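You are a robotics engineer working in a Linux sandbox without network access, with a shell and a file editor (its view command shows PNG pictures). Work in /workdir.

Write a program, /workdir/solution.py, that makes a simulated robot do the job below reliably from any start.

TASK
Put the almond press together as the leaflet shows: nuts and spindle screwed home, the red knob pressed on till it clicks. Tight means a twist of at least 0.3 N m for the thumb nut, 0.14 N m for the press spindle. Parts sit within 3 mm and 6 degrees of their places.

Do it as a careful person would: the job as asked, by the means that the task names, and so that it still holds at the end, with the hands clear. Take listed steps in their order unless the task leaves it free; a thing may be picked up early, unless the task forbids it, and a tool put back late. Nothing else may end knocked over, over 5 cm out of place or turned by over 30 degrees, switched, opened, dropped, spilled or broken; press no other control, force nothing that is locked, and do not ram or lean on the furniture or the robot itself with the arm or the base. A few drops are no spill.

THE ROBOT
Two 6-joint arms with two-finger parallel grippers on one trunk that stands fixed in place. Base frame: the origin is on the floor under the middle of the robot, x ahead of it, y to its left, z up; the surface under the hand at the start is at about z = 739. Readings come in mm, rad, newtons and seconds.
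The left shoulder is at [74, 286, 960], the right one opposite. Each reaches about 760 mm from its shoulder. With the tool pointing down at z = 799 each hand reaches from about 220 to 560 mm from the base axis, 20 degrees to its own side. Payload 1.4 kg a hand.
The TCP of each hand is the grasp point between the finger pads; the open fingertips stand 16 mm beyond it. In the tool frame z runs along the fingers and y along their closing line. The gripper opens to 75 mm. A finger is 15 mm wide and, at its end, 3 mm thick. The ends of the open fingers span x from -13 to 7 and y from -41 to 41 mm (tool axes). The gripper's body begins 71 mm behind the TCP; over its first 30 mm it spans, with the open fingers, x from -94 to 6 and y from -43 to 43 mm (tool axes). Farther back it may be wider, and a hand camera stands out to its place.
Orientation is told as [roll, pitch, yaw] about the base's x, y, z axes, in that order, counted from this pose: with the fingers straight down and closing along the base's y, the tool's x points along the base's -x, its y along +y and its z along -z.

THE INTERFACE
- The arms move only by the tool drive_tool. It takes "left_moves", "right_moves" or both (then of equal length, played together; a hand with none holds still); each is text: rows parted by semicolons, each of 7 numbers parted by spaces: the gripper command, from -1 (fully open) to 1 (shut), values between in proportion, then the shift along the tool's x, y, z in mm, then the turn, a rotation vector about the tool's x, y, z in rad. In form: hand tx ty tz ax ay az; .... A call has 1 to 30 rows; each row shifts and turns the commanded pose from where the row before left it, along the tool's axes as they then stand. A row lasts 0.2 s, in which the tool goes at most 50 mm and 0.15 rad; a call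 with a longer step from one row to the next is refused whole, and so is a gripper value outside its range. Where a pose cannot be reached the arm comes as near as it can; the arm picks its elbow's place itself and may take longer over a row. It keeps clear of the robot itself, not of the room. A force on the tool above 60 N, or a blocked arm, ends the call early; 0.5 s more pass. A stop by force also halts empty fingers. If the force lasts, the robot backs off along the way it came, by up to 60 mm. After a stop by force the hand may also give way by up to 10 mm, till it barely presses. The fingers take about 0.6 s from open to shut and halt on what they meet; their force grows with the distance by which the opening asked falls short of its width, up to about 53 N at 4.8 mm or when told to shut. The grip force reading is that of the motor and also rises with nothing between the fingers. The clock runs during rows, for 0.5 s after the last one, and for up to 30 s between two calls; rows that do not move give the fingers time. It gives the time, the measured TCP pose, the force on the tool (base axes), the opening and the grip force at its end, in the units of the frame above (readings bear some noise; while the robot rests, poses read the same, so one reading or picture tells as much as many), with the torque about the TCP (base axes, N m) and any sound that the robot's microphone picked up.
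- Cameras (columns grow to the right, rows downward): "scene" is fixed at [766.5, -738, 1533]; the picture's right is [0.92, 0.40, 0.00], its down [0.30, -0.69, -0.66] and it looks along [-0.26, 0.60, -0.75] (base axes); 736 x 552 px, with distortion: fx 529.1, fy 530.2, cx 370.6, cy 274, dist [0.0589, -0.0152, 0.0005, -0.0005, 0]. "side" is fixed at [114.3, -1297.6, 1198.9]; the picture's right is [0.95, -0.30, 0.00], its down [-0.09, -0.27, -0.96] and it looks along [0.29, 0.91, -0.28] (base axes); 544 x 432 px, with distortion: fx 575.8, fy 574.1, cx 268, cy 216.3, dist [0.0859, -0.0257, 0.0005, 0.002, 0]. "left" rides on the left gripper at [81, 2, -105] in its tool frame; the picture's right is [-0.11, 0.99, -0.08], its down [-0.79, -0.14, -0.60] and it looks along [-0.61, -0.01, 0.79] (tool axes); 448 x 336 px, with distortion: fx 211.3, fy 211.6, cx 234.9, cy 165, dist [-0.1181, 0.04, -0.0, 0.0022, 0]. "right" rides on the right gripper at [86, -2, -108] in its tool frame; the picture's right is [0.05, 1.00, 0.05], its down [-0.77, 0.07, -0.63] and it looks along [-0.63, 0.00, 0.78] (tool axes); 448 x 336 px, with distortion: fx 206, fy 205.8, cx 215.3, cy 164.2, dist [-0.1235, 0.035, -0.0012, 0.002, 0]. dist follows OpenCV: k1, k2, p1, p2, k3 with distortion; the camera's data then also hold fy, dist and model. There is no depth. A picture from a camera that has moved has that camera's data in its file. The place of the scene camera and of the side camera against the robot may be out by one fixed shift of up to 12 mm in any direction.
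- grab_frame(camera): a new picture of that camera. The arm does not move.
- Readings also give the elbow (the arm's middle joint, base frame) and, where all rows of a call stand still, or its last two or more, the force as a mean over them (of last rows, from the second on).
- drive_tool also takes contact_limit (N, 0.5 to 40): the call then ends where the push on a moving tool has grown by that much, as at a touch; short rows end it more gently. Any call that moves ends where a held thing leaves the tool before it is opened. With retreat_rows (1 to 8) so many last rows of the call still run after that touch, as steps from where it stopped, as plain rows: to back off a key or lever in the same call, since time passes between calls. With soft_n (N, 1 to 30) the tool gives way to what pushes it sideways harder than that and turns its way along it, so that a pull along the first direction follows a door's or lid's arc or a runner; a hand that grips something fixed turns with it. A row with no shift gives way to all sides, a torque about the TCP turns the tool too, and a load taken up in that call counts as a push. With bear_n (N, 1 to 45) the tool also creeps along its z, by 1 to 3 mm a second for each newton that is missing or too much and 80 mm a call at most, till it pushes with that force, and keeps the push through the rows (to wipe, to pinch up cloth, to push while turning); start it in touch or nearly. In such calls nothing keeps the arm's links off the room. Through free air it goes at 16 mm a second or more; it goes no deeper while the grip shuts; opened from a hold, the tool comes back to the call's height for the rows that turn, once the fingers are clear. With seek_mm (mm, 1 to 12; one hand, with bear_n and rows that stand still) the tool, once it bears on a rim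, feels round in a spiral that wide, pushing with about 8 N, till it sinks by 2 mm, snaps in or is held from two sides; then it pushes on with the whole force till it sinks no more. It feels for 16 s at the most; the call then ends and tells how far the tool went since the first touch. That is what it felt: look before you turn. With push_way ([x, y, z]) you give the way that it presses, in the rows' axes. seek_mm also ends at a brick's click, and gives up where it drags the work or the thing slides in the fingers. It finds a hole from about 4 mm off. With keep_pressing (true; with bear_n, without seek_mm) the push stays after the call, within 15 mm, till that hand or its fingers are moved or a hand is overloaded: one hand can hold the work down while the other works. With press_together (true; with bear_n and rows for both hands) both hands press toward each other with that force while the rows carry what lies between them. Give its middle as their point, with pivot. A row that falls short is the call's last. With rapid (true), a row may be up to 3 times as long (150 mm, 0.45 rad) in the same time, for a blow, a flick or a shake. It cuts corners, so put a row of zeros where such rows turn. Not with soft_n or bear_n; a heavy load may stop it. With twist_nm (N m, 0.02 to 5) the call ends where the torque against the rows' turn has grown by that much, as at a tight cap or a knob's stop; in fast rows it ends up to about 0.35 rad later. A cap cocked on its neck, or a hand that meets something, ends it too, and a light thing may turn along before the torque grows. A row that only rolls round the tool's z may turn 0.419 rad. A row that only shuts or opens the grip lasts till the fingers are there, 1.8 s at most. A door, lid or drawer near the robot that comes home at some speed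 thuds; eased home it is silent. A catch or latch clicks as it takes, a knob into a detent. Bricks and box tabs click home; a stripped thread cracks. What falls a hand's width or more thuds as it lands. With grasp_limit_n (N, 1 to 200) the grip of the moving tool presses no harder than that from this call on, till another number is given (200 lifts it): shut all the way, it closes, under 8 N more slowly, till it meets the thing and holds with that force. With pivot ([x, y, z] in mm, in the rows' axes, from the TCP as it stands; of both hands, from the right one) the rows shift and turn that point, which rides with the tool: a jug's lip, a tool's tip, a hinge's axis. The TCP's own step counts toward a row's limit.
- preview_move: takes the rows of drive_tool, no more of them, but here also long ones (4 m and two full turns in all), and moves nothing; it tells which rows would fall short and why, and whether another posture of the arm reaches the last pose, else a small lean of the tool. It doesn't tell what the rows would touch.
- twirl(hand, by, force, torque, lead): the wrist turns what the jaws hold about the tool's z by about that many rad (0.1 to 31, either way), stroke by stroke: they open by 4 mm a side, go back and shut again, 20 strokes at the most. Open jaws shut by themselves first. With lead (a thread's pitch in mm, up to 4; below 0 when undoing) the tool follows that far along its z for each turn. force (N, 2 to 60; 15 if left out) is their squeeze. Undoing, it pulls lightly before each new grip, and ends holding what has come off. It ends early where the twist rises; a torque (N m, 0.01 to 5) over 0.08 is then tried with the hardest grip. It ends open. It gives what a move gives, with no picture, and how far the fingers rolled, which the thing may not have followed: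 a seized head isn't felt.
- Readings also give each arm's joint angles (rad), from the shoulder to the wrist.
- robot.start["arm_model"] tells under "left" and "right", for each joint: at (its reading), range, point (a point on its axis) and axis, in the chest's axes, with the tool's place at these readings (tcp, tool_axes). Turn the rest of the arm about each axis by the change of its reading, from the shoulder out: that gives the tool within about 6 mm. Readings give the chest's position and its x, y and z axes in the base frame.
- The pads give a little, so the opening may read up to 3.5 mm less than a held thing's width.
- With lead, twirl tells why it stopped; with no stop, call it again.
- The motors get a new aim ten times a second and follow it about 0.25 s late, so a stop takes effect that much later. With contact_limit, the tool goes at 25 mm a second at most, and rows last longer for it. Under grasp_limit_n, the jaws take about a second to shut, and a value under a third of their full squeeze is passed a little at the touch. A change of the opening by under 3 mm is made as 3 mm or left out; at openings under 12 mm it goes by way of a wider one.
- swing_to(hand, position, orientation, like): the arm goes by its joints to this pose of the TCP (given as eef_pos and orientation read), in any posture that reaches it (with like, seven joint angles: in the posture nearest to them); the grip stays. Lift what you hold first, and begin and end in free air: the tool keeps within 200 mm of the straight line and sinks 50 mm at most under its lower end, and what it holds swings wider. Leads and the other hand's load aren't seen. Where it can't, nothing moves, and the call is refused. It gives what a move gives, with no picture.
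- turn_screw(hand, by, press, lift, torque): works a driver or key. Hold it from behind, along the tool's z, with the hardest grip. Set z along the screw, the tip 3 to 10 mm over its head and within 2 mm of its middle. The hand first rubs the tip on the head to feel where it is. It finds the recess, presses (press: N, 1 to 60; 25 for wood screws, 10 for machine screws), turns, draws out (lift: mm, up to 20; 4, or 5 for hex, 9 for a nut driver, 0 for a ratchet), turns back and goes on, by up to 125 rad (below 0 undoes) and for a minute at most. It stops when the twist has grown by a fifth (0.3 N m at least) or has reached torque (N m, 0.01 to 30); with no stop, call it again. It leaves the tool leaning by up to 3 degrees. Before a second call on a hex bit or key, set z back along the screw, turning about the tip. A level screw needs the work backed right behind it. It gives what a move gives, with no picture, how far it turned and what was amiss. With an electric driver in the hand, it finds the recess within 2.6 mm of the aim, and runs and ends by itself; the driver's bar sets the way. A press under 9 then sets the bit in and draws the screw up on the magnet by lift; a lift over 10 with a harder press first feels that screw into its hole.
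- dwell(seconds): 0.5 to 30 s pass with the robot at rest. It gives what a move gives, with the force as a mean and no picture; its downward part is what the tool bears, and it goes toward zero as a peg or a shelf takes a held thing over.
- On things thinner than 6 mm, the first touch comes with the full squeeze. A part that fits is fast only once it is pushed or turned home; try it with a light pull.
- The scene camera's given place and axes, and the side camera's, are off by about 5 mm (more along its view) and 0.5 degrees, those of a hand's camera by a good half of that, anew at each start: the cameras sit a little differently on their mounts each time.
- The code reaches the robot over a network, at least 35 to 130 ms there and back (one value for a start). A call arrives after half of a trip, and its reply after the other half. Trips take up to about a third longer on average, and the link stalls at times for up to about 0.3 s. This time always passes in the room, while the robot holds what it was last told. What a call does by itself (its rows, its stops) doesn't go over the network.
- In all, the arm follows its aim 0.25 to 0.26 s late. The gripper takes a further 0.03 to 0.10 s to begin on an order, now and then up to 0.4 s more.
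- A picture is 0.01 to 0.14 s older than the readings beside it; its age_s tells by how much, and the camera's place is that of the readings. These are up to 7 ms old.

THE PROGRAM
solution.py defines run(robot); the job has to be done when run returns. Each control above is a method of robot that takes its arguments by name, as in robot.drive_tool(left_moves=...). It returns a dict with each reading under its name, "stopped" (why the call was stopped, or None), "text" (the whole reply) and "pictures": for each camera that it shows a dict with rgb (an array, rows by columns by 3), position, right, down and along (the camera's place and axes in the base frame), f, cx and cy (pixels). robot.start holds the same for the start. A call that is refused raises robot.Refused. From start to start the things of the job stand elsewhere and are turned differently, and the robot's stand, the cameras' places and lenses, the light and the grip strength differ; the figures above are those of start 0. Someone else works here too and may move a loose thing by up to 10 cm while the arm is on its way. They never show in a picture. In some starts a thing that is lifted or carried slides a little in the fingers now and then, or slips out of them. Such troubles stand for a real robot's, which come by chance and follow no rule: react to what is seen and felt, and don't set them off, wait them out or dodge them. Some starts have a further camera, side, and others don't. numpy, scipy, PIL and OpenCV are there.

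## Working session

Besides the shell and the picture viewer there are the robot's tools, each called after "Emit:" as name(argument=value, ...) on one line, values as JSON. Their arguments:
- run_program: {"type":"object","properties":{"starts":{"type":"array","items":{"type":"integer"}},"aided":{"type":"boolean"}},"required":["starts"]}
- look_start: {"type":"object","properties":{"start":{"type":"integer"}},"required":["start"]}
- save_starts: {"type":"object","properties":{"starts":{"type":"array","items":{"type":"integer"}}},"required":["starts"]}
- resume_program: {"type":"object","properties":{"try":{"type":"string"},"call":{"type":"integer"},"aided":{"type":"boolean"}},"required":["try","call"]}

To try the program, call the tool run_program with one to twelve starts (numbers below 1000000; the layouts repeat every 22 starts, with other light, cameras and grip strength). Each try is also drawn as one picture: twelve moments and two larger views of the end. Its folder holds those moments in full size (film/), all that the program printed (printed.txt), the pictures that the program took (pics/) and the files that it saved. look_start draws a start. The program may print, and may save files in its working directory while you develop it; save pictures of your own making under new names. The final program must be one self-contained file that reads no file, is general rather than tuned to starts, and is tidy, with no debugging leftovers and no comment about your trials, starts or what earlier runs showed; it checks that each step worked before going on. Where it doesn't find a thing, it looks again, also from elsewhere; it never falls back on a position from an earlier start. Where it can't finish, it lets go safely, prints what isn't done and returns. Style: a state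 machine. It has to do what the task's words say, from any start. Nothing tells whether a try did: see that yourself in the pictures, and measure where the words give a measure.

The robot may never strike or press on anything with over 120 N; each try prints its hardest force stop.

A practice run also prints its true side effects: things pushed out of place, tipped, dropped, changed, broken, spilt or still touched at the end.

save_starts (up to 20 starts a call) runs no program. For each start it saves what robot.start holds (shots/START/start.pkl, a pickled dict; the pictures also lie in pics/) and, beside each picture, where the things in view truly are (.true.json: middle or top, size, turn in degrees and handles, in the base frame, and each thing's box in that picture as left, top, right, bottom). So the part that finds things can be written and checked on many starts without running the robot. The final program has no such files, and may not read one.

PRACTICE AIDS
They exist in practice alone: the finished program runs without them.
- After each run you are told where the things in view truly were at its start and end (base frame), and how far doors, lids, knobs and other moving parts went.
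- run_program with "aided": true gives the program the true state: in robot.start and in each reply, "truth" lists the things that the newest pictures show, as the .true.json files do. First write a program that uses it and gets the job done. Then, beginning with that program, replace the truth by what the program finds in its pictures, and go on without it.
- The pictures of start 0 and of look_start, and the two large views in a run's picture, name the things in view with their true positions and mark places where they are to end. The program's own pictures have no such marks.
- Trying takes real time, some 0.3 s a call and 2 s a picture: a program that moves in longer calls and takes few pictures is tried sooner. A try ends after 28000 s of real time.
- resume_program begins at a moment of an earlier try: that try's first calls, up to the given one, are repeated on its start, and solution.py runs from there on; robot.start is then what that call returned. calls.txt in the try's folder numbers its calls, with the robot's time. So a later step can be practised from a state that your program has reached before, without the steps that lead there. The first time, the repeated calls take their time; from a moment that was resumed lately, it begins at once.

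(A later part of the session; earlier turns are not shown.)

```bash
cd /workdir && cat src/40_arm.py src/50_world.py src/55_routes.py
```

```text
# ---------------------------------------------------------------- the arms

class Trouble(Exception):
    """A step did not go as planned."""


WIDE_OPEN, HARDEST = 75.0, 200.0
ROW_TIME = 0.2
STIFFNESS = np.array([80.0, 80.0, 80.0, 10.0, 10.0, 10.0])  # N m per rad
FRICTION = np.array([7, 6, 4, 20, 18, 16]) * 1e-3  # rad by which a moving joint trails its aim
FRICTION_PER_NM = np.array([0, 2.7, 2.7, 12, 12, 0]) * 1e-3

# How an arm truly stands against its readings: rows of six numbers, with their spreads.
MOUNT, OFFSET, FLEX, PLAY, SLACK = range(5)
ARM_ERRORS = np.array([[0, 0, -3, 0, -0.014, 0], [0] * 6, [0, 0, 0, 0.012, 0.012, 0],
                       [0.003, 0, 0, 0.001, 0.003, 0.002], [0] * 6])
ARM_SIGMAS = np.array([[10, 3, 4, 0.004, 0.006, 0], [0.01, 0.01, 0.01, 0.04, 0.03, 0.04],
                       [0, 0.001, 0.001, 0.008, 0.008, 0], [0.001, 0, 0, 0.001, 0.001, 0.001],
                       [0.002, 0.002, 0.003, 0.004, 0.003, 0.003]])

# Balls (x, y, z, radius) that cover a finger, y counted outward from its pad, and the rest of the hand.
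FINGER_BALLS = np.array([
    (5.5, 1.5, 13.5, 2), (-5, 1.5, 13.5, 2), (0, 1.5, 13.5, 2), (5.5, 2, 5, 2.5), (-2, 2, 5, 2.5), (-10, 2, 5, 2.5),
    (5, 3, -5, 3), (-5, 3, -5, 3), (-16, 3, -5, 3), (4, 4, -15, 4), (-9, 4, -15, 4), (-22, 4, -15, 4),
    (2, 6, -27, 6), (-14, 6, -27, 6), (-29, 6, -27, 6), (-1, 9, -40, 9), (-19, 9, -40, 9), (-36, 9, -40, 9),
    (-3, 12, -56, 13), (-26, 12, -56, 13), (-48, 12, -56, 13), (-68, 12, -58, 13), (-87, 12, -61, 13)], float)
HAND_BALLS = np.array([
    *[(x, y, -82, 20) for x in (-11, -44, -77) for y in (-30, 0, 30)],
    *[(-44, 0, z, 34) for z in (-115, -145, -175)], *[(x, 0, -116, 10) for x in (5, 25, 45, 65)]], float)


def eased(count):
    """Shares of a way, one for each row, that set out and arrive gently."""
    return (1 - np.cos(PI * np.arange(1, count + 1) / count)) / 2


def senses_along(start, path):
    """Which way each joint has to be pulled: before it sets out, and then at each point of the path."""
    senses = np.zeros((len(path) + 1, 6))
    for row, goal in zip(senses[1:], path):
        moves = abs(goal - start) > 7e-4
        row[:] = np.sign(goal - start) * moves
        start = np.where(moves, goal, start)
    for rows in (senses[::-1], senses):
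        for before, row in zip(rows, rows[1:]):
            row[:] = np.where(row == 0, before, row)
    return senses


class Arm(Estimate):
    """One arm. Its methods speak of true poses and joint angles, and allow for the joints' friction."""

    def __init__(self, world, side, reply):
        super().__init__(world.belief, ARM_ERRORS, ARM_SIGMAS.ravel())
        self.world, self.side = world, side
        self.motor = self.angles_in(reply)
        self.lash = np.zeros(6)
        self.extra_lag = np.zeros((2, 6))
        self.aim = None
        self.asked, self.opening = WIDE_OPEN, reply[f"{side}_opening"]
        self.held = None
        self.load, self.push = 0.0, np.zeros(6)
        self.lens = Picture(side, reply["pictures"][side])
        bracket = inv(forward(side, self.motor)[0]) @ self.lens.told
        self.camera = Frame(world.belief, self, bracket, [3, 3, 3, 0.005, 0.005, 0.005])

    # ---- where it is

    def angles_in(self, reply):
        q = np.array(reply[f"{self.side}_joint angles"], float)[[0, 1, 3, 4, 5, 6]] - [0, 0, 0, 0, PI / 2, 0]
        if self.side == "left":
            q[[0, 4, 5]] *= -1
        axes = Rotation.from_euler("xyz", reply[f"{self.side}_orientation"]).as_matrix() @ FINGERS_DOWN
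        weights = np.repeat([0.007, 1.3], 3)
        J = weights[:, None] * jacobian(self.side, q)
        miss = weights * gap(forward(self.side, q)[0], pose(axes, reply[f"{self.side}_eef_pos"]))
        return q + np.linalg.solve(J.T @ J + np.eye(6), J.T @ miss)

    def read(self, reply):
        motor = self.angles_in(reply)
        moved, self.motor = motor - self.motor, motor
        self.lash = np.clip(self.lash + moved / 0.003, -1, 1)
        keep = np.ones((5, 6))
        keep[SLACK] = math.exp(-norm(moved) / 0.5)
        self.value = self.value * keep
        self.loosen((ARM_SIGMAS * np.sqrt(1 - keep ** 2)).ravel(), keep.ravel())
        self.opening = reply[f"{self.side}_opening"]

    def correct(self, error):
        self.value = self.value + error.reshape(5, 6)

    def bias(self, q):
        return self.value[OFFSET] + self.value[FLEX] * own_weight(self.side, q) + self.value[SLACK]

    @property
    def q(self):
        return self.motor + self.bias(self.motor) - self.value[PLAY] * self.lash

    @property
    def mount(self):
        return nudge(pose(p=SHOULDER[self.side]), self.value[MOUNT]) @ pose(p=-SHOULDER[self.side])

    @property
    def T(self):
        return self.tool_at(self.q)

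    def tool_at(self, q):
        return self.mount @ forward(self.side, q)[0]

    def solve(self, T):
        """Joint angles for tool poses; nan where they are out of reach."""
        q = inverse(self.side, inv(self.mount) @ T)
        motor = q - self.value[OFFSET]
        return np.where(((motor > JOINT_LOW) & (motor < JOINT_HIGH)).all(-1, keepdims=True), q, np.nan)

    def twists(self):
        _, points, axes = forward(self.side, self.q)
        joints = turn_twists(apply(self.mount, points), axes)
        return self.link(np.hstack([pose_twists(np.eye(3), SHOULDER[self.side]), joints,
                                    joints * own_weight(self.side, self.motor), -joints * self.lash, joints]))

    def bodies(self):
        """The two fingers, then the rest of the arm."""
        T, points, axes = forward(self.side, self.q)
        T, (_, shoulder, elbow, wrist, knuckle, _) = self.mount @ T, apply(self.mount, points)
        crook = elbow + 58 * np.cross(unit(wrist - elbow), axes[2])
        limbs = ((knuckle, knuckle - 88 * axes[4], 32), (wrist - 35 * axes[3], wrist + 35 * axes[3], 34),
                 (crook, wrist, 30), (elbow - 45 * axes[2], elbow + 45 * axes[2], 45), (shoulder, elbow, 34))
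        return [*(Body(FINGERS[s], T @ shift(y=s * self.opening / 2)) for s in (-1, 1)), Body(PALM, T),
                Body(HAND_CAMERA, T @ self.camera.value), *(limb(*ends) for ends in limbs)]

    def balls(self, q, opening):
        """Middles (n, m, 3) and radii (m) of balls that cover the arm at joint angles (n, 6)."""
        T, points, axes = forward(self.side, q)
        fingers = [(FINGER_BALLS + [0, opening / 2, 0, 0]) * [1, s, 1, 1] for s in (-1, 1)]
        hand = np.vstack([*fingers, HAND_BALLS, [*apply(self.camera.value, [0, 0, -12]), 19]])
        _, shoulder, elbow, wrist, knuckle, _ = points.swapaxes(0, 1)
        crook = elbow + 58 * np.cross(unit(wrist - elbow), axes[:, 2])
        limbs = [knuckle - 58 * axes[:, 4], *np.linspace(wrist, crook, 7), *np.linspace(elbow, shoulder, 7)[:4]]
        middles = np.concatenate([apply(T, hand[:, :3]), np.stack(limbs, 1)], 1)
        return apply(self.mount, middles), np.concatenate([hand[:, 3], np.full(len(limbs), 44.0)])

    # ---- moving it

    def give(self, q, wrench):
        """How far the aims have to lead for the TCP to exert a force (N) and a torque (N m)."""
        return jacobian(self.side, q).T @ (np.repeat([1e-3, 1.0], 3) * wrench) / STIFFNESS

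    def lead(self, q, sense):
        """How far the aims have to lead for the joints to move in these senses."""
        band = FRICTION + FRICTION_PER_NM * abs(own_weight(self.side, q))
        learnt = (self.extra_lag[0] * (1 - sense) + self.extra_lag[1] * (1 + sense)) / 2
        return sense * band + learnt + self.give(q, np.array([0, 0, self.load, 0, 0, 0]))

    def take_over(self):
        """Sets the aim, which rows only shift, to where the arm stands."""
        T = forward(self.side, np.clip(self.motor, JOINT_LOW, JOINT_HIGH))[0]
        self.aim, self.push = inverse(self.side, T), np.zeros(6)
        orientation = Rotation.from_matrix(T[:3, :3] @ FINGERS_DOWN).as_euler("xyz")
        self.world.call("swing_to", hand=self.side, position=T[:3, 3].tolist(), orientation=orientation.tolist())

    def rows(self, aims):
        """Each row's text and the aim at its end."""
        last, before = self.aim, forward(self.side, self.aim)[0]
        for aim in aims:
            whole = gap(before, forward(self.side, aim)[0])
            for q in np.linspace(last, aim, 2 + int(max(norm(whole[:3]) / 45, norm(whole[3:]) / 0.135)))[1:]:
                after = forward(self.side, q)[0]
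                numbers = [1 - 2 * self.asked / WIDE_OPEN, *gap(np.eye(4), inv(before) @ after)]
                yield " ".join(f"{number:.6f}" for number in numbers), q
                before = after
            last = aim

    def send(self, aims, **options):
        rows = list(self.rows(np.clip(aims, JOINT_LOW - 0.015, JOINT_HIGH + 0.015)))
        for first in range(0, len(rows), 30):
            texts, ends = zip(*rows[first:first + 30])
            reply = self.world.call("drive_tool", **{f"{self.side}_moves": "; ".join(texts)}, **options)
            self.aim = ends[-1]
            if reply["stopped"] or ("out of reach" in reply["text"] and not options):
                self.take_over()
                raise Trouble(f"the {self.side} arm stopped: {reply['stopped'] or 'out of reach'}")

    def follow(self, path, settle=2, wrench=None, touching=False):
        """Moves through joint angles, one a row, and builds up `wrench` along the way."""
        play = self.value[PLAY]
        links = np.vstack([self.motor - play * self.lash, path - self.bias(path - self.value[OFFSET])])
        senses = senses_along(links[0], links[1:])
        motors = links + play * np.where(senses == 0, self.lash, senses)
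        aims = [motor + self.lead(motor, sense) for motor, sense in zip(motors, senses)]
        pushes = np.linspace(self.push, np.zeros(6) if wrench is None else wrench, len(aims))
        aims, self.push = [aim + self.give(aim, push) for aim, push in zip(aims, pushes)], pushes[-1]
        before = self.motor
        self.send(aims + aims[-1:] * settle)
        turned = np.where(senses[-1] > 0, links[-1] - links.min(0), links.max(0) - links[-1]) > 0.008
        self.lash = np.where(turned & (senses[0] != senses[-1]), senses[-1], self.lash)
        if wrench is None and not touching:
            self.learn(motors[-1] - self.motor, senses[-1], turned | ((self.motor - before) * senses[-1] > 0.0015))

    def learn(self, short, sense, moved):
        """Notes by how much the joints fell short; one that has not budged needs a little more yet."""
        if abs(short).max() > 0.07:
            self.take_over()
            raise Trouble(f"the {self.side} arm is held back")
        change = np.where(moved, 0.7 * short, sense * 0.0025)
        self.extra_lag = np.clip(self.extra_lag + change * [sense < 0, sense > 0], -0.03, 0.03)

    def line(self, T, speed):
        """Joint angles along the straight way to T, at about `speed` mm/s."""
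        start = self.T
        way = gap(start, T)
        count = max(2, math.ceil(max(norm(way[:3]), 200 * norm(way[3:])) / (speed * ROW_TIME)))
        return self.through([nudge(start, share * way) for share in eased(count)])

    def through(self, poses):
        path = self.solve(np.array(poses))
        if np.isnan(path[-1]).any():
            raise Trouble(f"the {self.side} arm does not reach there")
        return path[~np.isnan(path[:, 0])]

    def move(self, T, speed=60.0, within=None):
        """Goes straight to T, and mends what is left till the TCP is `within` so many mm."""
        self.follow(self.line(T, speed), settle=3 if within else 1)
        for _ in range(4 if within else 0):
            left = gap(self.T, T)
            if norm(left[:3]) < within and norm(left[3:]) < 0.012 * within:
                break
            self.follow(self.line(T, 15.0), settle=3)

    def pinpoint(self, T, spot):
        """Joint angles that put a spot of the tool's frame where it lies at the tool pose T.

        The turret and the elbow, which move in jerks, stay as they are.
        """
        q, free, asked = self.q, [1, 3, 4, 5], [0, 1, 2, 5]
        for _ in range(3):
            now = self.tool_at(q) @ pose(p=spot)
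            _, points, axes = forward(self.side, q)
            J = turn_twists(apply(self.mount, points) - now[:3, 3], axes)[asked][:, free] * [[1], [1], [1], [80]]
            miss = gap(now, T @ pose(p=spot))[asked] * [1, 1, 1, 80]
            q[free] += np.linalg.solve(J.T @ J + 200 * np.eye(4), J.T @ miss)
        return q

    def turn_joints(self, goal, rows, **options):
        self.follow(np.linspace(self.q, goal, rows + 1)[1:], **options)

    def reach(self, points):
        """Level distance from the shoulder."""
        return norm(np.asarray(points)[..., :2] - self.mount[:2, 3] - SHOULDER[self.side] @ self.mount[:2, :3].T)

    def shut(self, squeeze):
        self.asked = 0.0
        self.send([self.aim] * 3, grasp_limit_n=squeeze)

    def open(self, opening):
        """Opening from a hold may reset the robot's aim."""
        self.asked = min(opening, WIDE_OPEN)
        self.send([self.aim] * 2, grasp_limit_n=HARDEST)
        self.take_over()

    def relax(self):
        """Takes all push off the joints."""
        self.push = np.zeros(6)
        self.send(np.linspace(self.aim, self.motor + self.lead(self.motor, np.zeros(6)), 5)[1:])


def limb(a, b, radius):
    along = unit(b - a)
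    return Body([Round(FINGER, radius, 0, norm(b - a))], pose(swing(UP, along), a))
# ---------------------------------------------------------------- the room as the cameras show it

def flat(across, turn=0.0, height=0.05, tip=0.0):
    """Sigmas of a pose that is mostly free in the level plane."""
    return np.array([across, across, height, tip, tip, turn])


STAND = Body([box(FINGER, (-140, 172), (-445, 445), (815, 863), False), Round(FINGER, 35, 860, 1600, at=(-40, 0)),
              *(Round(FINGER, 45, 860, 990, at=at[:2]) for at in SHOULDER.values())], np.eye(4))


class Thing(Frame):
    """A thing of the kit. It rides on the table, on the press's base or on a hand."""

    def __init__(self, world, kind):
        super().__init__(world.belief, world.table, np.eye(4), np.zeros(6))
        self.kind, self.table = kind, world.table
        self.scale = Estimate(world.belief, np.ones(1), [0.04]) if kind == "leaflet" else world.scale
        self.found = False
        self.seat = None

    @property
    def at(self):
        return self.T[:3, 3]

    def body(self, T=None):
        T = self.T if T is None else T
        lying = self.kind == "spindle" and self.parent is self.table and lean(T) > 1
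        return Body(SPINDLE_CORE if lying else SHAPES[self.kind], T, self.scale.value[0])

    def play(self, point, sigmas):
        """Modes of error for shifts, and for turns about a point of the parent's frame."""
        return pose_twists(np.eye(3), point - self.value[:3, 3]) * sigmas

    def point(self, x=0.0, y=0.0, z=0.0):
        """The thing's pose, shifted by nominal lengths along its own axes."""
        return self.T @ pose(p=self.scale.value * [x, y, z])


class Finger:
    """Lets a finger be measured like a thing, which tells how its hand's camera sits."""

    def __init__(self, arm, s):
        self.arm, self.s, self.twists, self.scale = arm, s, arm.twists, None

    def body(self):
        return Body(FINGERS[self.s], self.arm.T @ shift(y=self.s * self.arm.opening / 2))


class Sighting:
    """One thing in one picture."""

    def __init__(self, thing, picture, camera, screens):
        self.thing, self.picture = thing, picture
        body = thing.body()
        others = [b for b in screens if b.solids is not body.solids or norm(b.T[:3, 3] - body.T[:3, 3]) > 1e-6]
        self.outline = Outline(picture, camera, body, others)

    def link(self, camera_twists):
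        """How the thing's twist against the camera, and its size, follow from the filter's errors."""
        twists = self.thing.twists() - camera_twists
        return np.vstack([twists, self.thing.scale.link([[1.0]]) if self.thing.scale else 0 * twists[:1]])

    def motion(self, camera):
        """Pixel motion (n, 2, 7) for that twist and size."""
        body, outline = self.thing.body(), self.outline
        outline.place(camera, body)
        growth = outline.flow @ (outline.world - body.T[:3, 3])[:, :, None]
        return np.concatenate([outline.motion(np.zeros(3)), growth], axis=2)

    def evidence(self, camera, reach):
        """Normal equations for them. Each edge as a whole may seem a little off, and so may the thing."""
        outline, motion = self.outline, self.motion(camera)
        offset, clear = outline.match(reach)
        weight = 4 * clear * np.where(outline.border, 1, 0.3) / (1 + (offset / (0.4 * reach)) ** 2)
        curves = outline.curve[:, None] == np.unique(outline.curve)
        doubts = np.hstack([curves * math.hypot(0.35, 0.3 / outline.pixel), 0.15 * outline.normals])
        rows = np.column_stack([np.einsum("ni,nid->nd", outline.normals, motion), offset, doubts])
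        H = rows.T @ (rows * weight[:, None])
        H = H[:8, :8] - H[:8, 8:] @ np.linalg.solve(H[8:, 8:] + np.eye(len(H) - 8), H[8:, :8])
        return H[:7, :7], H[:7, 7]

    def quality(self, camera, within=1.2):
        """The share of the outline that lies on an edge of the picture."""
        self.outline.place(camera, self.thing.body())
        offset, clear = self.outline.match(within + 0.8)
        return float(np.mean(((abs(offset) < within) & (clear > 0.25))[self.outline.border]))


class World:
    """The robot, its cameras and the things, kept up to date from readings and pictures."""

    def __init__(self, robot):
        self.robot, start = robot, robot.start
        self.rng = np.random.default_rng(1)
        self.belief = Belief()
        self.scale = Estimate(self.belief, np.ones(1), [0.025])
        self.table = Frame(self.belief, None, shift(z=739), flat(0, height=8))
        self.arms = {side: Arm(self, side, start) for side in SHOULDER}
        self.fixed = [name for name in ("scene", "side") if name in start["pictures"]]
        self.cameras = {side: arm.camera for side, arm in self.arms.items()}
        for name in self.fixed:
            told = Picture(name, start["pictures"][name]).told
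            self.cameras[name] = Frame(self.belief, None, told, [7, 7, 7, 0.007, 0.007, 0.007])
        self.things = [Thing(self, kind) for kind in [*SHAPES, "tube", "nut"]]
        self.reply, self.heard = start, ""
        self.top, self.walls = None, []

    def call(self, control, **arguments):
        try:
            reply = getattr(self.robot, control)(**arguments)
        except self.robot.Refused as refusal:
            raise Trouble(f"{control} was refused: {refusal}") from refusal
        if control != "grab_frame":
            self.heard += reply["text"]
            self.read(reply)
        return reply

    def read(self, reply):
        self.reply = reply
        for arm in self.arms.values():
            arm.read(reply)

    def picture(self, camera):
        return Picture(camera, self.call("grab_frame", camera=camera)["pictures"][camera])

    def all(self, kind):
        return [thing for thing in self.things if thing.kind == kind]

    def the(self, kind):
        return self.all(kind)[0]

    def known(self):
        return [thing for thing in self.things if thing.found]

    def other(self, arm):
        return next(other for other in self.arms.values() if other is not arm)

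    @property
    def size(self):
        return self.scale.value[0]

    @property
    def level(self):
        return self.table.T[2, 3]

    def robot_bodies(self):
        return [STAND, *(body for arm in self.arms.values() for body in arm.bodies())]

    def sightings(self, picture, things):
        camera = self.cameras[picture.camera].T
        screens = [thing.body() for thing in self.known()] + self.robot_bodies()
        sightings = [Sighting(thing, picture, camera, screens) for thing in things]
        return [sighting for sighting in sightings if sighting.outline.border.sum() >= 6]

    def fit(self, picture, things, least=0.4, roam=np.inf):
        """Lays the things' outlines on the picture and learns from those that fit at `least` so well.

        Returns the quality of the fit for each thing that ought to show.
        """
        belief, camera = self.belief, self.cameras[picture.camera]
        sightings = self.sightings(picture, things)
        if not sightings:
            return {}
        saved, twists = belief.save(), camera.twists()
        links = [s.link(twists) for s in sightings]
        modes = belief.modes(np.vstack(links))
        motions = [s.motion(camera.T) @ (link @ modes) for s, link in zip(sightings, links)]
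        drawn = best_draw([s.outline for s in sightings], motions, self.rng, roam)
        belief.correct(modes @ drawn)
        qualities = {}
        for reaches, within in (((4, 3), 1.8), ((2, 1.5, 1.5), 1.2)):
            sightings, twists = self.sightings(picture, [s.thing for s in sightings]), camera.twists()
            links = [s.link(twists) @ modes for s in sightings]
            for reach in reaches:
                H, g, eye = np.eye(len(drawn)), -drawn, camera.T
                for sighting, link in zip(sightings, links):
                    matrix, vector = sighting.evidence(eye, reach)
                    H, g = H + link.T @ matrix @ link, g + link.T @ vector
                step = np.linalg.solve(H, g)
                drawn = drawn + step
                belief.correct(modes @ step)
            qualities.update({s.thing: s.quality(camera.T, within) for s in sightings})
            sightings = [s for s in sightings if qualities[s.thing] >= least]
            if not sightings:
                belief.restore(saved)
                return qualities
        belief.spread -= modes @ (np.eye(len(H)) - np.linalg.inv(H)) @ modes.T
        return qualities

    def anchor(self, picture, but=(), roam=np.inf):
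        """Settles where the picture was taken from, by the things that are nearest in it."""
        camera = self.cameras[picture.camera].T
        things = [thing for thing in self.known() if thing not in but and thing.kind != "leaflet"
                  and picture.within(picture.project(apply(inv(camera), thing.at)), -100)]
        things.sort(key=lambda thing: (thing.kind != "base") * norm(thing.at - camera[:3, 3]))
        return self.fit(picture, things[:16 if picture.camera in self.fixed else 9], 0.45, roam)

    def track(self, picture, thing, doubts):
        """Measures a thing that may have shifted, trying ever wider doubts. None if it is hidden."""
        start = self.belief.save()
        best, outcome = None, start
        for sigmas in doubts:
            self.belief.restore(start)
            thing.loosen(sigmas)
            quality = self.fit(picture, [thing]).get(thing)
            if quality is not None and (best is None or quality > best + 0.1):
                best, outcome = quality, self.belief.save() if quality >= 0.4 else start
            if best is None or best > 0.85:
                break
        self.belief.restore(outcome)
        return best
# ---------------------------------------------------------------- getting about

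class Space:
    """What one arm has to keep clear of."""

    def __init__(self, arm, but=(), extra=(), alone=False):
        world = arm.world
        self.arm, self.level = arm, world.level
        self.bodies = [thing.body() for thing in world.known() if thing not in but and thing is not arm.held]
        self.shunned = [] if alone else world.other(arm).bodies()
        self.bodies += [STAND, *world.walls, *extra, *self.shunned]

    def gaps(self, middles, radii, table=True):
        """For each set of balls, its least distance to anything, up to 40 mm."""
        gaps = np.minimum(middles[..., 2] - table * self.level, radii + 40)
        for body in self.bodies:
            berth = 25 * (body in self.shunned)
            near = norm(middles - body.middle) < body.extent + berth + gaps
            if near.any():
                gaps[near] = np.minimum(gaps[near], body.distance(middles[near]) - berth)
        return (gaps - radii).min(-1)

    def clearance(self, path, opening=None):
        """The same for the arm, with what it holds, at each of some joint angles."""
        arm = self.arm
        gaps = self.gaps(*arm.balls(path, arm.opening if opening is None else opening))
        if arm.held:
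            cargo = arm.held.body(arm.held.value).skin()
            gaps = np.minimum(gaps, self.gaps(apply(arm.tool_at(path), cargo), np.zeros(len(cargo))))
        return gaps


def roomy(arm, q):
    """Whether joint angles leave some room to their limits."""
    motor = q - arm.value[OFFSET]
    return ((motor > JOINT_LOW + [0.06, 0.06, 0.14, 0.06, 0.06, 0.08]) & (motor < JOINT_HIGH - 0.06)).all(-1)


def tucked(bearing_out, roll=0.0):
    """Joint angles with the hand drawn in, high above everything on the table."""
    return np.array([bearing_out, -0.3, 1.78, 1.3, 0.0, roll])


def raised(q, by):
    return np.clip(q + by * np.array([0, -1, 0.35, 0.65, 0, 0]), JOINT_LOW + 0.05, JOINT_HIGH - 0.05)


def paced(side, corners):
    """A path through joint angles, one point for each row, and how far (mm) the hand has come at each."""
    fine = np.vstack([np.linspace(a, b, 12) for a, b in zip(corners, corners[1:])])
    T, points, _ = forward(side, fine)
    turning = norm(np.diff(T[:, :3, :3], axis=0).reshape(-1, 9)) / math.sqrt(2)
    steps = np.max([norm(np.diff(T[:, :3, 3], axis=0)), norm(np.diff(points[:, 3], axis=0)), 250 * turning,
                    250 * abs(np.diff(fine, axis=0)).max(1)], axis=0)
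    lengths = np.concatenate([[0], np.cumsum(steps)])
    come = lengths[-1] * eased(3 + int(lengths[-1] / 21))
    return np.column_stack([np.interp(come, lengths, joint) for joint in fine.T]), come


def route(arm, goal, margin=25.0):
    """The shortest path found to some joint angles that keeps clear, or None."""
    space, start, rng = Space(arm), arm.q, arm.world.rng

    def ways_out(q):
        lifts = [[raised(q, by)] for by in (0.12, 0.25, 0.45, 0.7)]
        return [[], *lifts, *(lift + [tucked(q[0], q[5])] for lift in [[], lifts[1]])]

    ways = [[start, *out, *back[::-1], goal] for out in ways_out(start) for back in ways_out(goal)]
    ways.sort(key=lambda way: norm(np.diff(way, axis=0) * [2, 2, 1.5, 1, 1, 0.3]).sum())
    for _ in range(80):
        corners = [raised(q + rng.normal(0, 0.2, 6), rng.uniform(0, 0.7)) for q in (start, goal)]
        ways.append([start, *corners, goal])
    first, last = space.clearance(np.array([start, goal]))
    best, least_lack = None, 12.0
    for way in ways:
        path, come = paced(arm.side, way)
        gaps = space.clearance(path)
        lack = (np.minimum(margin, np.minimum(first + 0.2 * come, last + 0.2 * (come[-1] - come))) - gaps).max()
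        if lack < least_lack and gaps.min() > min(first - 1, last - 1, 6):
            best, least_lack = path, lack
            if lack < 2:
                break
    return best


def travel(arm, goal):
    if abs(goal - arm.q).max() > 0.015:
        path = route(arm, goal)
        if path is None:
            raise Trouble(f"no clear way for the {arm.side} arm")
        arm.follow(path)


def tuck(arm, outward=0.6):
    """Draws the hand in, and turns the arm `outward` as far as the walls let it."""
    goals = np.array([tucked(angle * np.sign(SHOULDER[arm.side][1])) for angle in np.linspace(-0.2, outward, 5)])
    middles, radii = arm.balls(goals, WIDE_OPEN)
    free = [all((wall.distance(balls) > radii + 70).all() for wall in arm.world.walls) for balls in middles]
    goal = goals[max(sum(free) - 1, 0)]
    if abs(goal - arm.q).max() > 0.08:
        travel(arm, goal)
```

```bash
cd /workdir && cat src/60_finding.py src/65_looking.py src/70_gripping.py
```

```text
# ---------------------------------------------------------------- finding things

CELL = 5.0
CELLS = np.stack(np.meshgrid(np.arange(80, 950, CELL), np.arange(-950, 850, CELL), indexing="ij"), -1)
TABLE_WIDTH, TABLE_DEPTH = 1300.0, 700.0
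CORE = (abs(CELLS - [480, -50]) < [200, 480]).all(-1)

# For each kind, the boldest and largest first: the height and the half sides (or the radius) of the patch that it
# makes when seen from above, and the bearings to try it at.
ALL_ROUND = np.arange(24) * PI / 12
PATCHES = {
    "knob": (10, [27], [0]), "pan": (12, [46], ALL_ROUND), "yoke": (10, [94, 16], ALL_ROUND[:12]),
    "base": (30, [100, 100], ALL_ROUND), "leaflet": (0, [215, 70], np.radians(np.arange(-99, -80, 3))),
    "strainer": (18, [27], [0]), "holder": (20, [92, 28], ALL_ROUND[:12]), "tube": (0, [], [0]),
    "ram": (12, [33], [0]), "nut": (10, [14], [0]), "cap": (8, [16], [0]), "sieve": (3, [38], [0]),
    "basket": (30, [42], [0]), "cup": (20, [28], [0]), "spindle": (10, [40, 13], ALL_ROUND)}
BOLD = ("knob", "pan", "yoke", "base", "strainer", "nut")
CRISPNESS = {"leaflet": -1, "base": -0.05, "cap": 0.2, "knob": 0.1, "pan": 0.1, "sieve": 0.12, "basket": 0.06}
SPINDLE_LYING = shift(z=10.7) @ pose(ry(math.radians(81.7))) @ shift(z=-40)
HOLDER_SEATS = [(x, 0, 4.8) for x in (-62.7, 0, 62.7)]


class View:
    """A picture with the readings that belong to it, for searching the table."""

    def __init__(self, world, camera):
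        self.world, self.reply, self.picture = world, world.reply, world.picture(camera)
        self.settled = camera == "scene"
        self.fix()

    def fix(self):
        """Takes the camera's pose as now believed, and tells the picture's tones from the table's."""
        self.camera, self.robot = self.world.cameras[self.picture.camera].T, self.world.robot_bodies()
        tones = np.log(self.picture.rgb) @ OPPONENT.T
        self.busy = cv2.GaussianBlur(norm(self.picture.slopes(1.0)[..., ::3]), (0, 0), 1.5)
        pixels, shows = self.cells(0)
        core = shows & CORE
        u, v = (pixels[core] if core.sum() > 100 else pixels[shows]).astype(int).T
        plain = self.busy[v, u] <= np.median(self.busy[v, u])
        self.tones = tones - np.median(tones[v[plain], u[plain]], axis=0)

    def screens(self):
        return self.robot + [thing.body() for thing in self.world.known()]

    def cells(self, height):
        """Where the cells of a level plane show in the picture, and which do so apart from all that is known."""
        picture = self.picture
        points = np.dstack([CELLS, np.full(CELLS.shape[:2], self.world.level + height)])
        pixels = np.ascontiguousarray(picture.project(apply(inv(self.camera), points)), np.float32)
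        grid = np.stack(np.meshgrid(*(np.arange(2, n + 3, 5) for n in picture.size)), -1)
        ranges = cast(self.screens(), self.camera[:3, 3], picture.rays(grid) @ self.camera[:3, :3].T, -9.0)[0]
        u, v = (np.clip(pixels, 0, picture.size - 1) // 5).astype(int).transpose(2, 0, 1)
        return pixels, picture.within(pixels, 2) & (ranges > 1e5).reshape(grid.shape[:2])[v, u]

    def oddness(self):
        """For each pixel, how unlike the bare table it is (0 to 1)."""
        return np.minimum(np.maximum(self.busy / 0.25, norm(self.tones * np.float32([1, 3, 2]))), 1)

    def likeness(self, stuff):
        """For each pixel, how much it looks like some stuff (0 to 1)."""
        tone = np.float32(TONES[stuff])
        if norm(tone) < 0.55:
            return self.oddness()
        share = self.tones @ tone / (tone @ tone)
        astray = norm(self.tones - share[..., None] * tone) / (0.25 + 0.5 * norm(self.tones))
        return np.clip(1.3 * share, 0, 1) * np.exp(-astray ** 2)


def overhead(views, height, measure):
    """A measure of the views' pixels, as a mean over the cells of a level plane, and which cells were seen."""
    total, count = np.zeros((2, *CELLS.shape[:2]), np.float32)
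    for view in views:
        pixels, shows = view.cells(height)
        total += shows * cv2.remap(measure(view), pixels, None, cv2.INTER_LINEAR)
        count += shows
    return total / np.maximum(count, 1), count > 0


class Top:
    """The table's top, from the steps between plain and odd that its near edge and its ends make."""

    def __init__(self, views):
        oddness, seen = overhead(views, 0, View.oddness)
        places = np.arange(-1100, 1100, CELL)

        def rises(along, chosen):
            total, count = (np.histogram(along[chosen], places, weights=cells[chosen])[0] for cells in (oddness, 1.0 * seen))
            mean = total / np.maximum(count, 1)
            outer, inner = (np.mean([np.roll(mean, -k) for k in steps], axis=0) for steps in ((0, 0, 1, 2), range(-8, -1)))
            return (outer - 1.5 * inner) * np.minimum(count, np.roll(count, 8))

        fits = []
        for yaw in np.radians(np.arange(-36, 37)):
            u, v = np.moveaxis(CELLS @ rz(yaw)[:2, :2], -1, 0)
            near_rises = rises(-u, abs(v - v[CORE].mean()) < 550) * (abs(places[1:] + 200) < 150)
            near = -places[near_rises.argmax()]
            left, right = (rises(s * v, abs(u - near - 250) < 230) for s in (1, -1))
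            widths = places[1:, None] + places[1:]
            ends = (left[:, None] + right) * (abs(widths - TABLE_WIDTH) < 0.05 * TABLE_WIDTH)
            i, j = np.unravel_index(ends.argmax(), ends.shape)
            fits.append((near_rises.max() + ends.max(), yaw, near, places[i], -places[j]))
        _, self.yaw, self.near, self.left, self.right = max(fits)

    def walls(self):
        """What may stand beyond the table's ends and its back."""
        back, high = self.near + TABLE_DEPTH, (0, 2000)
        spans = (((0, back), (self.left, self.left + 200)), ((self.near, back), (self.right - 250, self.right - 50)),
                 ((back, back + 200), (self.right, self.left)))
        return [Body([box(TABLE, *span, high, False)], pose(rz(self.yaw))) for span in spans]

    def inside(self, points):
        """How far points lie within the top's edges."""
        u, v = np.moveaxis(np.asarray(points)[..., :2] @ rz(self.yaw)[:2, :2], -1, 0)
        return np.min([u - self.near, self.near + TABLE_DEPTH - u, self.left - v, v - self.right], axis=0)


def likely_poses(world, views, kind):
    """Poses on the table at which a patch of this kind's colour and size stands out most."""
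    height, halves, yaws = PATCHES[kind]
    like, seen = overhead(views, height, lambda view: view.likeness(SHAPES[kind][0].stuff))
    n = round(norm(halves) / CELL) + 6
    around = CELL * np.stack(np.mgrid[-n:n + 1, -n:n + 1], -1)
    resting = {"spindle": SPINDLE_LYING, "leaflet": shift(y=-halves[-1])}.get(kind, np.eye(4))
    on_top = world.top.inside(CELLS) > 0
    if kind == "leaflet":
        on_top, yaws = (world.top.inside(CELLS) > 100) & (world.top.inside(CELLS - [450, 0]) > 0), yaws + world.top.yaw
    for yaw in yaws:
        local = around @ rz(yaw)[:2, :2]
        beyond = norm(around) - halves if len(halves) == 1 else (abs(local) - halves).max(-1)
        inner, outer = np.float32(beyond <= 1), np.float32((beyond > 1) & (beyond < 27))
        if kind == "leaflet":
            outer *= local[..., 1] < -20
        like_in, like_out, seen_in, seen_out = (cv2.filter2D(np.float32(cells), -1, kernel / kernel.sum())
                                                for cells in (like, seen) for kernel in (inner, outer))
        merit = on_top * (like_in / (seen_in + 0.3) - (like_out + 0.02) / (seen_out + 0.05))
        for _ in range(8 if len(yaws) == 1 else 3 if kind == "spindle" else 1):
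            spot = CELLS[np.unravel_index(merit.argmax(), merit.shape)]
            yield merit.max(), pose(rz(yaw), [*spot, world.level]) @ resting
            merit[norm(CELLS - spot) < 35] = 0


class Guess:
    """A pose at which a thing might be, and how well the views bear it out."""

    def __init__(self, thing, T, views, patch=0.0):
        self.thing, self.T, self.views, self.patch, self.merit = thing, T, views, patch, 0.0

    def outlines(self):
        body = self.thing.body(self.T)
        near = [view for view in self.views if view.picture.within(
            view.picture.project(apply(inv(view.camera), body.middle)), -0.5 * body.extent)]
        outlines = {view: Outline(view.picture, view.camera, body, view.known) for view in near}
        return {view: outline for view, outline in outlines.items() if outline.border.sum() >= 6}

    def best_views(self, count):
        outlines = self.outlines()
        return sorted(outlines, key=lambda view: -outlines[view].border.sum() * outlines[view].shown ** 2)[:count]

    def improve(self, sigmas, rng):
        outlines = list(self.outlines().values())
        self.merit = 0.0
        if outlines:
            modes = np.diag(sigmas)[:, sigmas > 0.051]
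            motions = [outline.motion(self.T[:3, 3]) @ modes for outline in outlines]
            drawn = best_draw(outlines, motions, rng)
            self.T = nudge(self.T, modes @ drawn)
            weights = np.array([outline.shown ** 2 for outline in outlines])
            merits = [outline.merit(motion @ drawn) for outline, motion in zip(outlines, motions)]
            self.edge = weights @ merits / (weights.sum() + 0.2)
            self.merit = self.edge + 0.3 * self.patch
        return self


def find(world, thing, views, least):
    """Looks for a thing all over the table, and notes where it is if a guess has at `least` this merit."""
    rng, holder = world.rng, world.the("holder")
    turn = 0.06 * (len(PATCHES[thing.kind][2]) > 1)
    if thing.kind == "tube":
        likely, doubt = [(0.5, holder.point(*seat)) for seat in HOLDER_SEATS if holder.found], flat(2)
    else:
        likely, doubt = list(likely_poses(world, views, thing.kind)), flat(16, 1.5 * turn) if turn else flat(7)
    likely = [(patch, T) for patch, T in likely if patch > 0.03 and not overlaps(world, thing, T, -8)]
    likely = [(patch, T) for patch, T in likely if patch > 0.3 * max(patch for patch, _ in likely)]
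    if not turn and thing.kind != "tube":
        likely += [(patch, pose(p=16 * heading(k * PI / 2)) @ T) for patch, T in likely[:2] for k in range(4)]
    for view in views:
        view.known = view.screens()
    guesses, chosen = [], {}
    for patch, T in likely:
        cell = tuple(thing.body(T).middle[:2] // 60)
        if cell not in chosen:
            chosen[cell] = Guess(thing, T, views).best_views(6)
        guesses.append((Guess(thing, T, chosen[cell][:2], patch).improve(doubt, rng), chosen[cell]))
    guesses = [pair for pair in guesses if not overlaps(world, thing, pair[0].T)]
    guesses = [Guess(thing, guess.T, shown, guess.patch).improve(flat(2, turn / 2), rng)
               for guess, shown in sorted(guesses, key=lambda pair: -pair[0].merit)[:5]]
    best = max(guesses, key=lambda guess: guess.merit, default=None)
    thing.guesses = guesses
    if best and best.merit >= least + CRISPNESS.get(thing.kind, 0):
        thing.put(world.table, best.T, flat(60, turn))
        thing.found = True
    return thing.found


def overlaps(world, thing, T, room=-2.0):
    body = thing.body(T)
    points = body.middle[None] if thing.kind in ("tube", "leaflet") else np.vstack([body.middle, body.skin()])
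    return any(other.distance(points).min() < room or norm(other.middle - body.middle) < 25
               for other in (other.body() for other in world.known()))


def calibrate(world, views):
    """Fits the known things to the views, which tells how the cameras and the arms truly stand."""
    now = world.reply
    if any(view.settled for view in views if view.picture.camera != "scene"):
        world.belief.spread *= 2  # the same pictures must not count twice
    for view in views:
        world.read(view.reply)
        arm = world.arms.get(view.picture.camera)
        if arm:
            world.fit(view.picture, [Finger(arm, s) for s in (-1, 1)])
        before = world.belief.save()
        view.qualities = qualities = world.anchor(view.picture, roam=0 if view.settled else np.inf)
        weights = [3 if thing.kind == "base" else 1 for thing in qualities]
        if np.dot(weights, [quality - 0.5 for quality in qualities.values()]) < 0.6:
            world.belief.restore(before)
        else:
            view.settled = True
    for view in views:
        world.read(view.reply)
        view.fix()
    world.read(now)


def make_out(world, views):
    """Finds the bold things in the fixed camera's views, sets the other views by them, and finds the rest."""
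    def richness(view):
        shown = sum(Outline(view.picture, view.camera, thing.body(), view.robot).shown for thing in world.known())
        return shown + 100 * (view.picture.camera == "scene")

    for cameras, kinds, least in (("scene", BOLD, 0.42), ("scene left right", PATCHES, 0.36),
                                  ("scene left right", PATCHES, 0.26)):
        missing = [thing for kind in kinds for thing in world.all(kind) if not thing.found]
        if missing:
            used = [view for view in views if view.picture.camera in cameras]
            world.top = Top(used)
            world.walls = world.top.walls()
            for thing in missing:
                find(world, thing, used, least)
            calibrate(world, sorted(views, key=richness, reverse=True))
# ---------------------------------------------------------------- looking

# Where the left hand stands to see its side of the table: TCP, bearing and tilt. The right hand mirrors it.
TOUR = [((290, 280, 1015), 0.0, 0.05), ((300, 245, 1020), 1.2, 0.1), ((400, 270, 1050), 0.45, 0.4),
        ((390, 190, 1050), -0.35, 0.45), ((270, 150, 1015), -1.1, 0.05)]


def tour(arm, stray=0.0):
    """Views from the hand all over its side of the table, from places that stray by so many rad."""
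    world, mirror, views = arm.world, np.sign(SHOULDER[arm.side][1]), []
    for place, toward, tilt in TOUR:
        q = inverse(arm.side, pose(hand_axes(mirror * toward, tilt), np.multiply(place, [1, mirror, 1])))
        q += stray * world.rng.uniform(-1, 1, 6) * [0.5, 0, 0, 0.5, 0, 1]
        if Space(arm).clearance(q[None])[0] > 15:
            travel(arm, q)
            views.append(View(world, arm.side))
    if arm.side == "right":
        travel(arm, tucked(1.15))
        views.append(View(world, "scene"))
    tuck(arm, 0)
    return views


def survey(world, stray=0.0):
    for arm in world.arms.values():
        tuck(arm, 0)
    views = [View(world, camera) for camera in world.fixed]
    for arm in world.arms.values():
        views += tour(arm, stray)
    make_out(world, views)


def vantage(arm, point, things=(), nearest=190.0, unlike=None):
    """Joint angles from which the hand's camera sees a point and some things well, or None.

    `unlike` is the place of another camera whose view this one is to cross.
    """
    world, count = arm.world, 1500
    draw = functools.partial(world.rng.uniform, size=count)
    toward = bearing(point - SHOULDER[arm.side]) + draw(-1.3, 1.3)
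    slant, distance = draw(0.35, 1.3), draw(nearest, nearest + 330)
    sights = hand_axes(toward, slant)[:, :, 2]
    R = hand_axes(toward + draw(-0.45, 0.45), slant - draw(0.2, 0.5))
    q = arm.solve(pose(R, point - distance[:, None] * sights - R @ arm.camera.value[:3, 3]))
    merit = 200 / distance * np.exp(-0.15 * q[:, 4] ** 2 - 0.08 * q[:, 5] ** 2)
    if unlike is not None:
        merit *= 0.3 + abs(np.sin(toward - bearing(point - unlike)))
    order = np.argsort(-np.nan_to_num(merit))
    order = order[roomy(arm, q[order])][:400]
    order = order[Space(arm).clearance(q[order], WIDE_OPEN) > 35][:40:4] if len(order) else order
    if not len(order):
        return None
    screens = [STAND, *(thing.body() for thing in world.known()), *world.other(arm).bodies()]

    def shown(i):
        camera = arm.tool_at(q[i]) @ arm.camera.value
        return np.prod([0.1 + Sighting(thing, arm.lens, camera, screens).outline.shown for thing in things])

    return q[max(order, key=lambda i: merit[i] * shown(i))]


def look_at(arm, point, things=(), **wishes):
    """Brings the hand's camera to bear on a point. False if it cannot."""
    q = vantage(arm, point, things, **wishes)
    path = None if q is None else route(arm, q)
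    if path is not None:
        arm.asked = WIDE_OPEN
        arm.follow(path, settle=3)
    return path is not None


def measure(world, cameras, things):
    """Fits things in a new picture of each camera. Gives each thing's best quality."""
    best = dict.fromkeys(things, 0.0)
    for camera in cameras:
        for thing, quality in world.fit(world.picture(camera), things).items():
            best[thing] = max(best[thing], quality)
    return best


def still_there(world, camera, thing):
    """Measures a thing on the table anew, among its neighbours. False if it is not about where it was."""
    picture, turns = world.picture(camera), len(PATCHES[thing.kind][2]) > 1
    world.anchor(picture, but=[thing])
    quality = world.track(picture, thing, [flat(across, 0.015 * across * turns, 0.3) for across in (1.5, 7)])
    return quality is None or quality >= 0.45


def search(world, thing):
    """Looks for a thing that is not where it was: first about that place, then all over the table."""
    last, thing.found = np.array([*thing.at[:2], world.level]), False
    thing.put(world.table, thing.T, np.zeros(6))
    for arm in world.arms.values():
        tuck(arm)
    views = [View(world, "scene")]
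    arm = min(world.arms.values(), key=lambda arm: arm.reach(last))
    for _ in range(2):
        if look_at(arm, last, nearest=400, unlike=views[-1].camera[:3, 3]):
            views.append(View(world, arm.side))
    calibrate(world, views)
    if find(world, thing, views, 0.3):
        calibrate(world, views)
    else:
        survey(world, stray=0.3)
# ---------------------------------------------------------------- choosing grips

# How each part is held: the height of the fingertips on it, its width there, the room to leave beside each
# finger, the squeeze (N), its weight (N), and into how many like positions it can be turned.
Hold = collections.namedtuple("Hold", "tip width room squeeze weight turns")
HOLDS = {
    "cup": Hold(20, 51, 9, 25, 0.3, 36), "strainer": Hold(13, 54.6, 9, 30, 0.2, 36), "pan": Hold(7, 3, 9, 200, 0.8, 1),
    "sieve": Hold(6.5, 9, 9, 200, 0.4, 36), "basket": Hold(38, 3, 9, 200, 0.6, 36), "ram": Hold(48, 22.8, 8, 200, 0.4, 36),
    "cap": Hold(2.5, 31.2, 8, 200, 0.1, 36), "tube": Hold(56, 19, 9, 200, 0.4, 36), "yoke": Hold(2.5, 30.6, 8, 200, 1.0, 2),
    "nut": Hold(4, 28, 8, 200, 0.2, 36), "spindle": Hold(57, 26.2, 8, 200, 0.5, 36), "knob": Hold(3, 54.6, 9, 200, 0.2, 36)}
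BITE = np.array([0.5, 0.0, 9.0])  # the middle of the pads' ends, in tool axes
TILTS = np.radians([-25, -12, 0, 10, 20, 28, 35, 41, 46, 54, 62, 70])

Plan = collections.namedtuple("Plan", "cost arm grip")


def gape(kind):
    return min(HOLDS[kind].width + 2 * HOLDS[kind].room, WIDE_OPEN)


def headroom(thing):
    """How far above its grip the hand comes in and lifts off."""
    return 60.0 if thing.kind == "tube" else 35.0 + (thing.seat.depth if thing.seat else 0)


def spins(count):
    return pose(rz(np.arange(count) * 2 * PI / count))


def grip_pose(tip, toward, tilt):
    """The tool's pose with the pads over the point `tip`, and their lowest corner level with it."""
    R = hand_axes(toward, tilt)
    return pose(R, tip + UP * (5.7 * math.cos(tilt) + 8 * abs(math.sin(tilt))) - R @ BITE)


def grips(thing):
    """Tool poses in a thing's frame that hold it, and the turns of the thing that leave them as good."""
    size, hold = thing.scale.value[0], HOLDS[thing.kind]
    if thing.kind == "spindle" and lean(thing.T) > 1:
        level = thing.T[:3, :3].T @ rz(bearing(thing.T[:3, 2]))
        axes = [level @ hand_axes(toward, tilt) for toward in (0, PI) for tilt in np.radians(np.arange(-32, 47, 6))]
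        return np.array([pose(R, size * 62.5 * UP - R @ (BITE - 2 * UP)) for R in axes]), spins(1)
    if thing.kind == "pan":
        places = [(47, a + b, s) for a in (0, PI / 2, PI) for b in (-0.35, -0.17, 0, 0.17, 0.35) for s in (-1, 1)]
    elif thing.kind in ("basket", "yoke"):
        places = [(36.3 * (thing.kind == "basket"), PI / 2, s) for s in (-1, 1)]
    else:
        places = [(0, 0, 0)]
    poses = [grip_pose(size * (r * heading(a) + hold.tip * UP), a + s * PI / 2, tilt) for r, a, s in places for tilt in TILTS]
    return np.array(poses), spins(hold.turns if hold.turns > 2 else 1)


def effort(space, poses, rise, opening):
    """How awkward it is to come straight down on each of some tool poses from `rise` mm above; inf if it can't be."""
    arm, shape = space.arm, poses.shape[:-2]
    poses = poses.reshape(-1, 4, 4)
    q = arm.solve(np.array([shift(z=share * rise) @ poses for share in (0, 0.4, 1)]))
    cost, able = np.full(len(poses), np.inf), np.flatnonzero(roomy(arm, q).all(0))
    if len(able):
        q = q[:, able]
        middles, radii = arm.balls(q.reshape(-1, 6), opening)
        radii = radii + np.minimum(0.06 * norm(middles[0] - poses[able[0], :3, 3]) - 1.5, 4)
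        gaps = space.gaps(middles, radii, table=False).reshape(3, -1).min(0)
        floor = (middles[:len(able), :, 2] - radii)[:, radii > 9].min(-1) - space.level
        slant = np.arccos(-poses[able, 2, 2].clip(-1, 1))
        strain = (0.5 * q[0, :, 4] ** 2 + 0.15 * q[0, :, 5] ** 2 + np.maximum(1 - q[..., 2].min(0), 0) ** 2 * 3
                  + (slant - 0.15) ** 2 + 2 / (1 + np.maximum(gaps, 0) / 2))
        cost[able] = np.where((gaps > -0.5) & (floor > 0), strain, np.inf)
    return cost.reshape(shape)


class Grips:
    """The ways to hold a thing, and the effort of taking it so with either arm where it now lies."""

    def __init__(self, world, thing):
        self.thing, self.arms = thing, list(world.arms.values())
        poses, self.turns = grips(thing)
        hand = np.vstack([HAND_BALLS, *([*apply(arm.camera.value, [0, 0, -12]), 19] for arm in self.arms)])
        self.poses = np.array([T for T in poses
                               if (thing.body(np.eye(4)).distance(apply(T, hand[:, :3])) > hand[:, 3] + 4).all()])
        self.taking = self.efforts(thing.T @ self.turns, headroom(thing))

    def efforts(self, places, rise, extra=(), narrower=0.0):
        """By arm, by pose of the thing and by grip."""
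        return np.array([effort(Space(arm, but=[self.thing], extra=extra, alone=True), places[..., None, :, :] @ self.poses,
                                rise, gape(self.thing.kind) - narrower) for arm in self.arms])

    def fitting(self, seat):
        """The effort of taking the thing into a seat, by arm and by grip."""
        places = seat.pose() @ spins(HOLDS[self.thing.kind].turns)
        steep = (places[:, None] @ self.poses)[..., 2, 2] < -0.45
        return np.where(steep, self.efforts(places, seat.depth + 14, narrower=6), np.inf).min(1)

    def plan(self, later=0.0):
        """The easiest way to take the thing, counting the efforts that follow. None if there is none."""
        costs = self.taking.min(1) + later
        arm, grip = np.unravel_index(costs.argmin(), costs.shape)
        if costs.min() < np.inf:
            return Plan(costs.min(), self.arms[arm], self.turns[self.taking[arm, :, grip].argmin()] @ self.poses[grip])
        return None


def handiest(arm, targets, rise):
    """Of some poses for the held thing, the one that the arm takes it to most easily."""
    efforts = effort(Space(arm, alone=True), targets @ inv(arm.held.value), rise, arm.opening + 8)
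    if efforts.min() == np.inf:
        raise Trouble(f"the {arm.held.kind} cannot be set down as it is held")
    return efforts.argmin()
```

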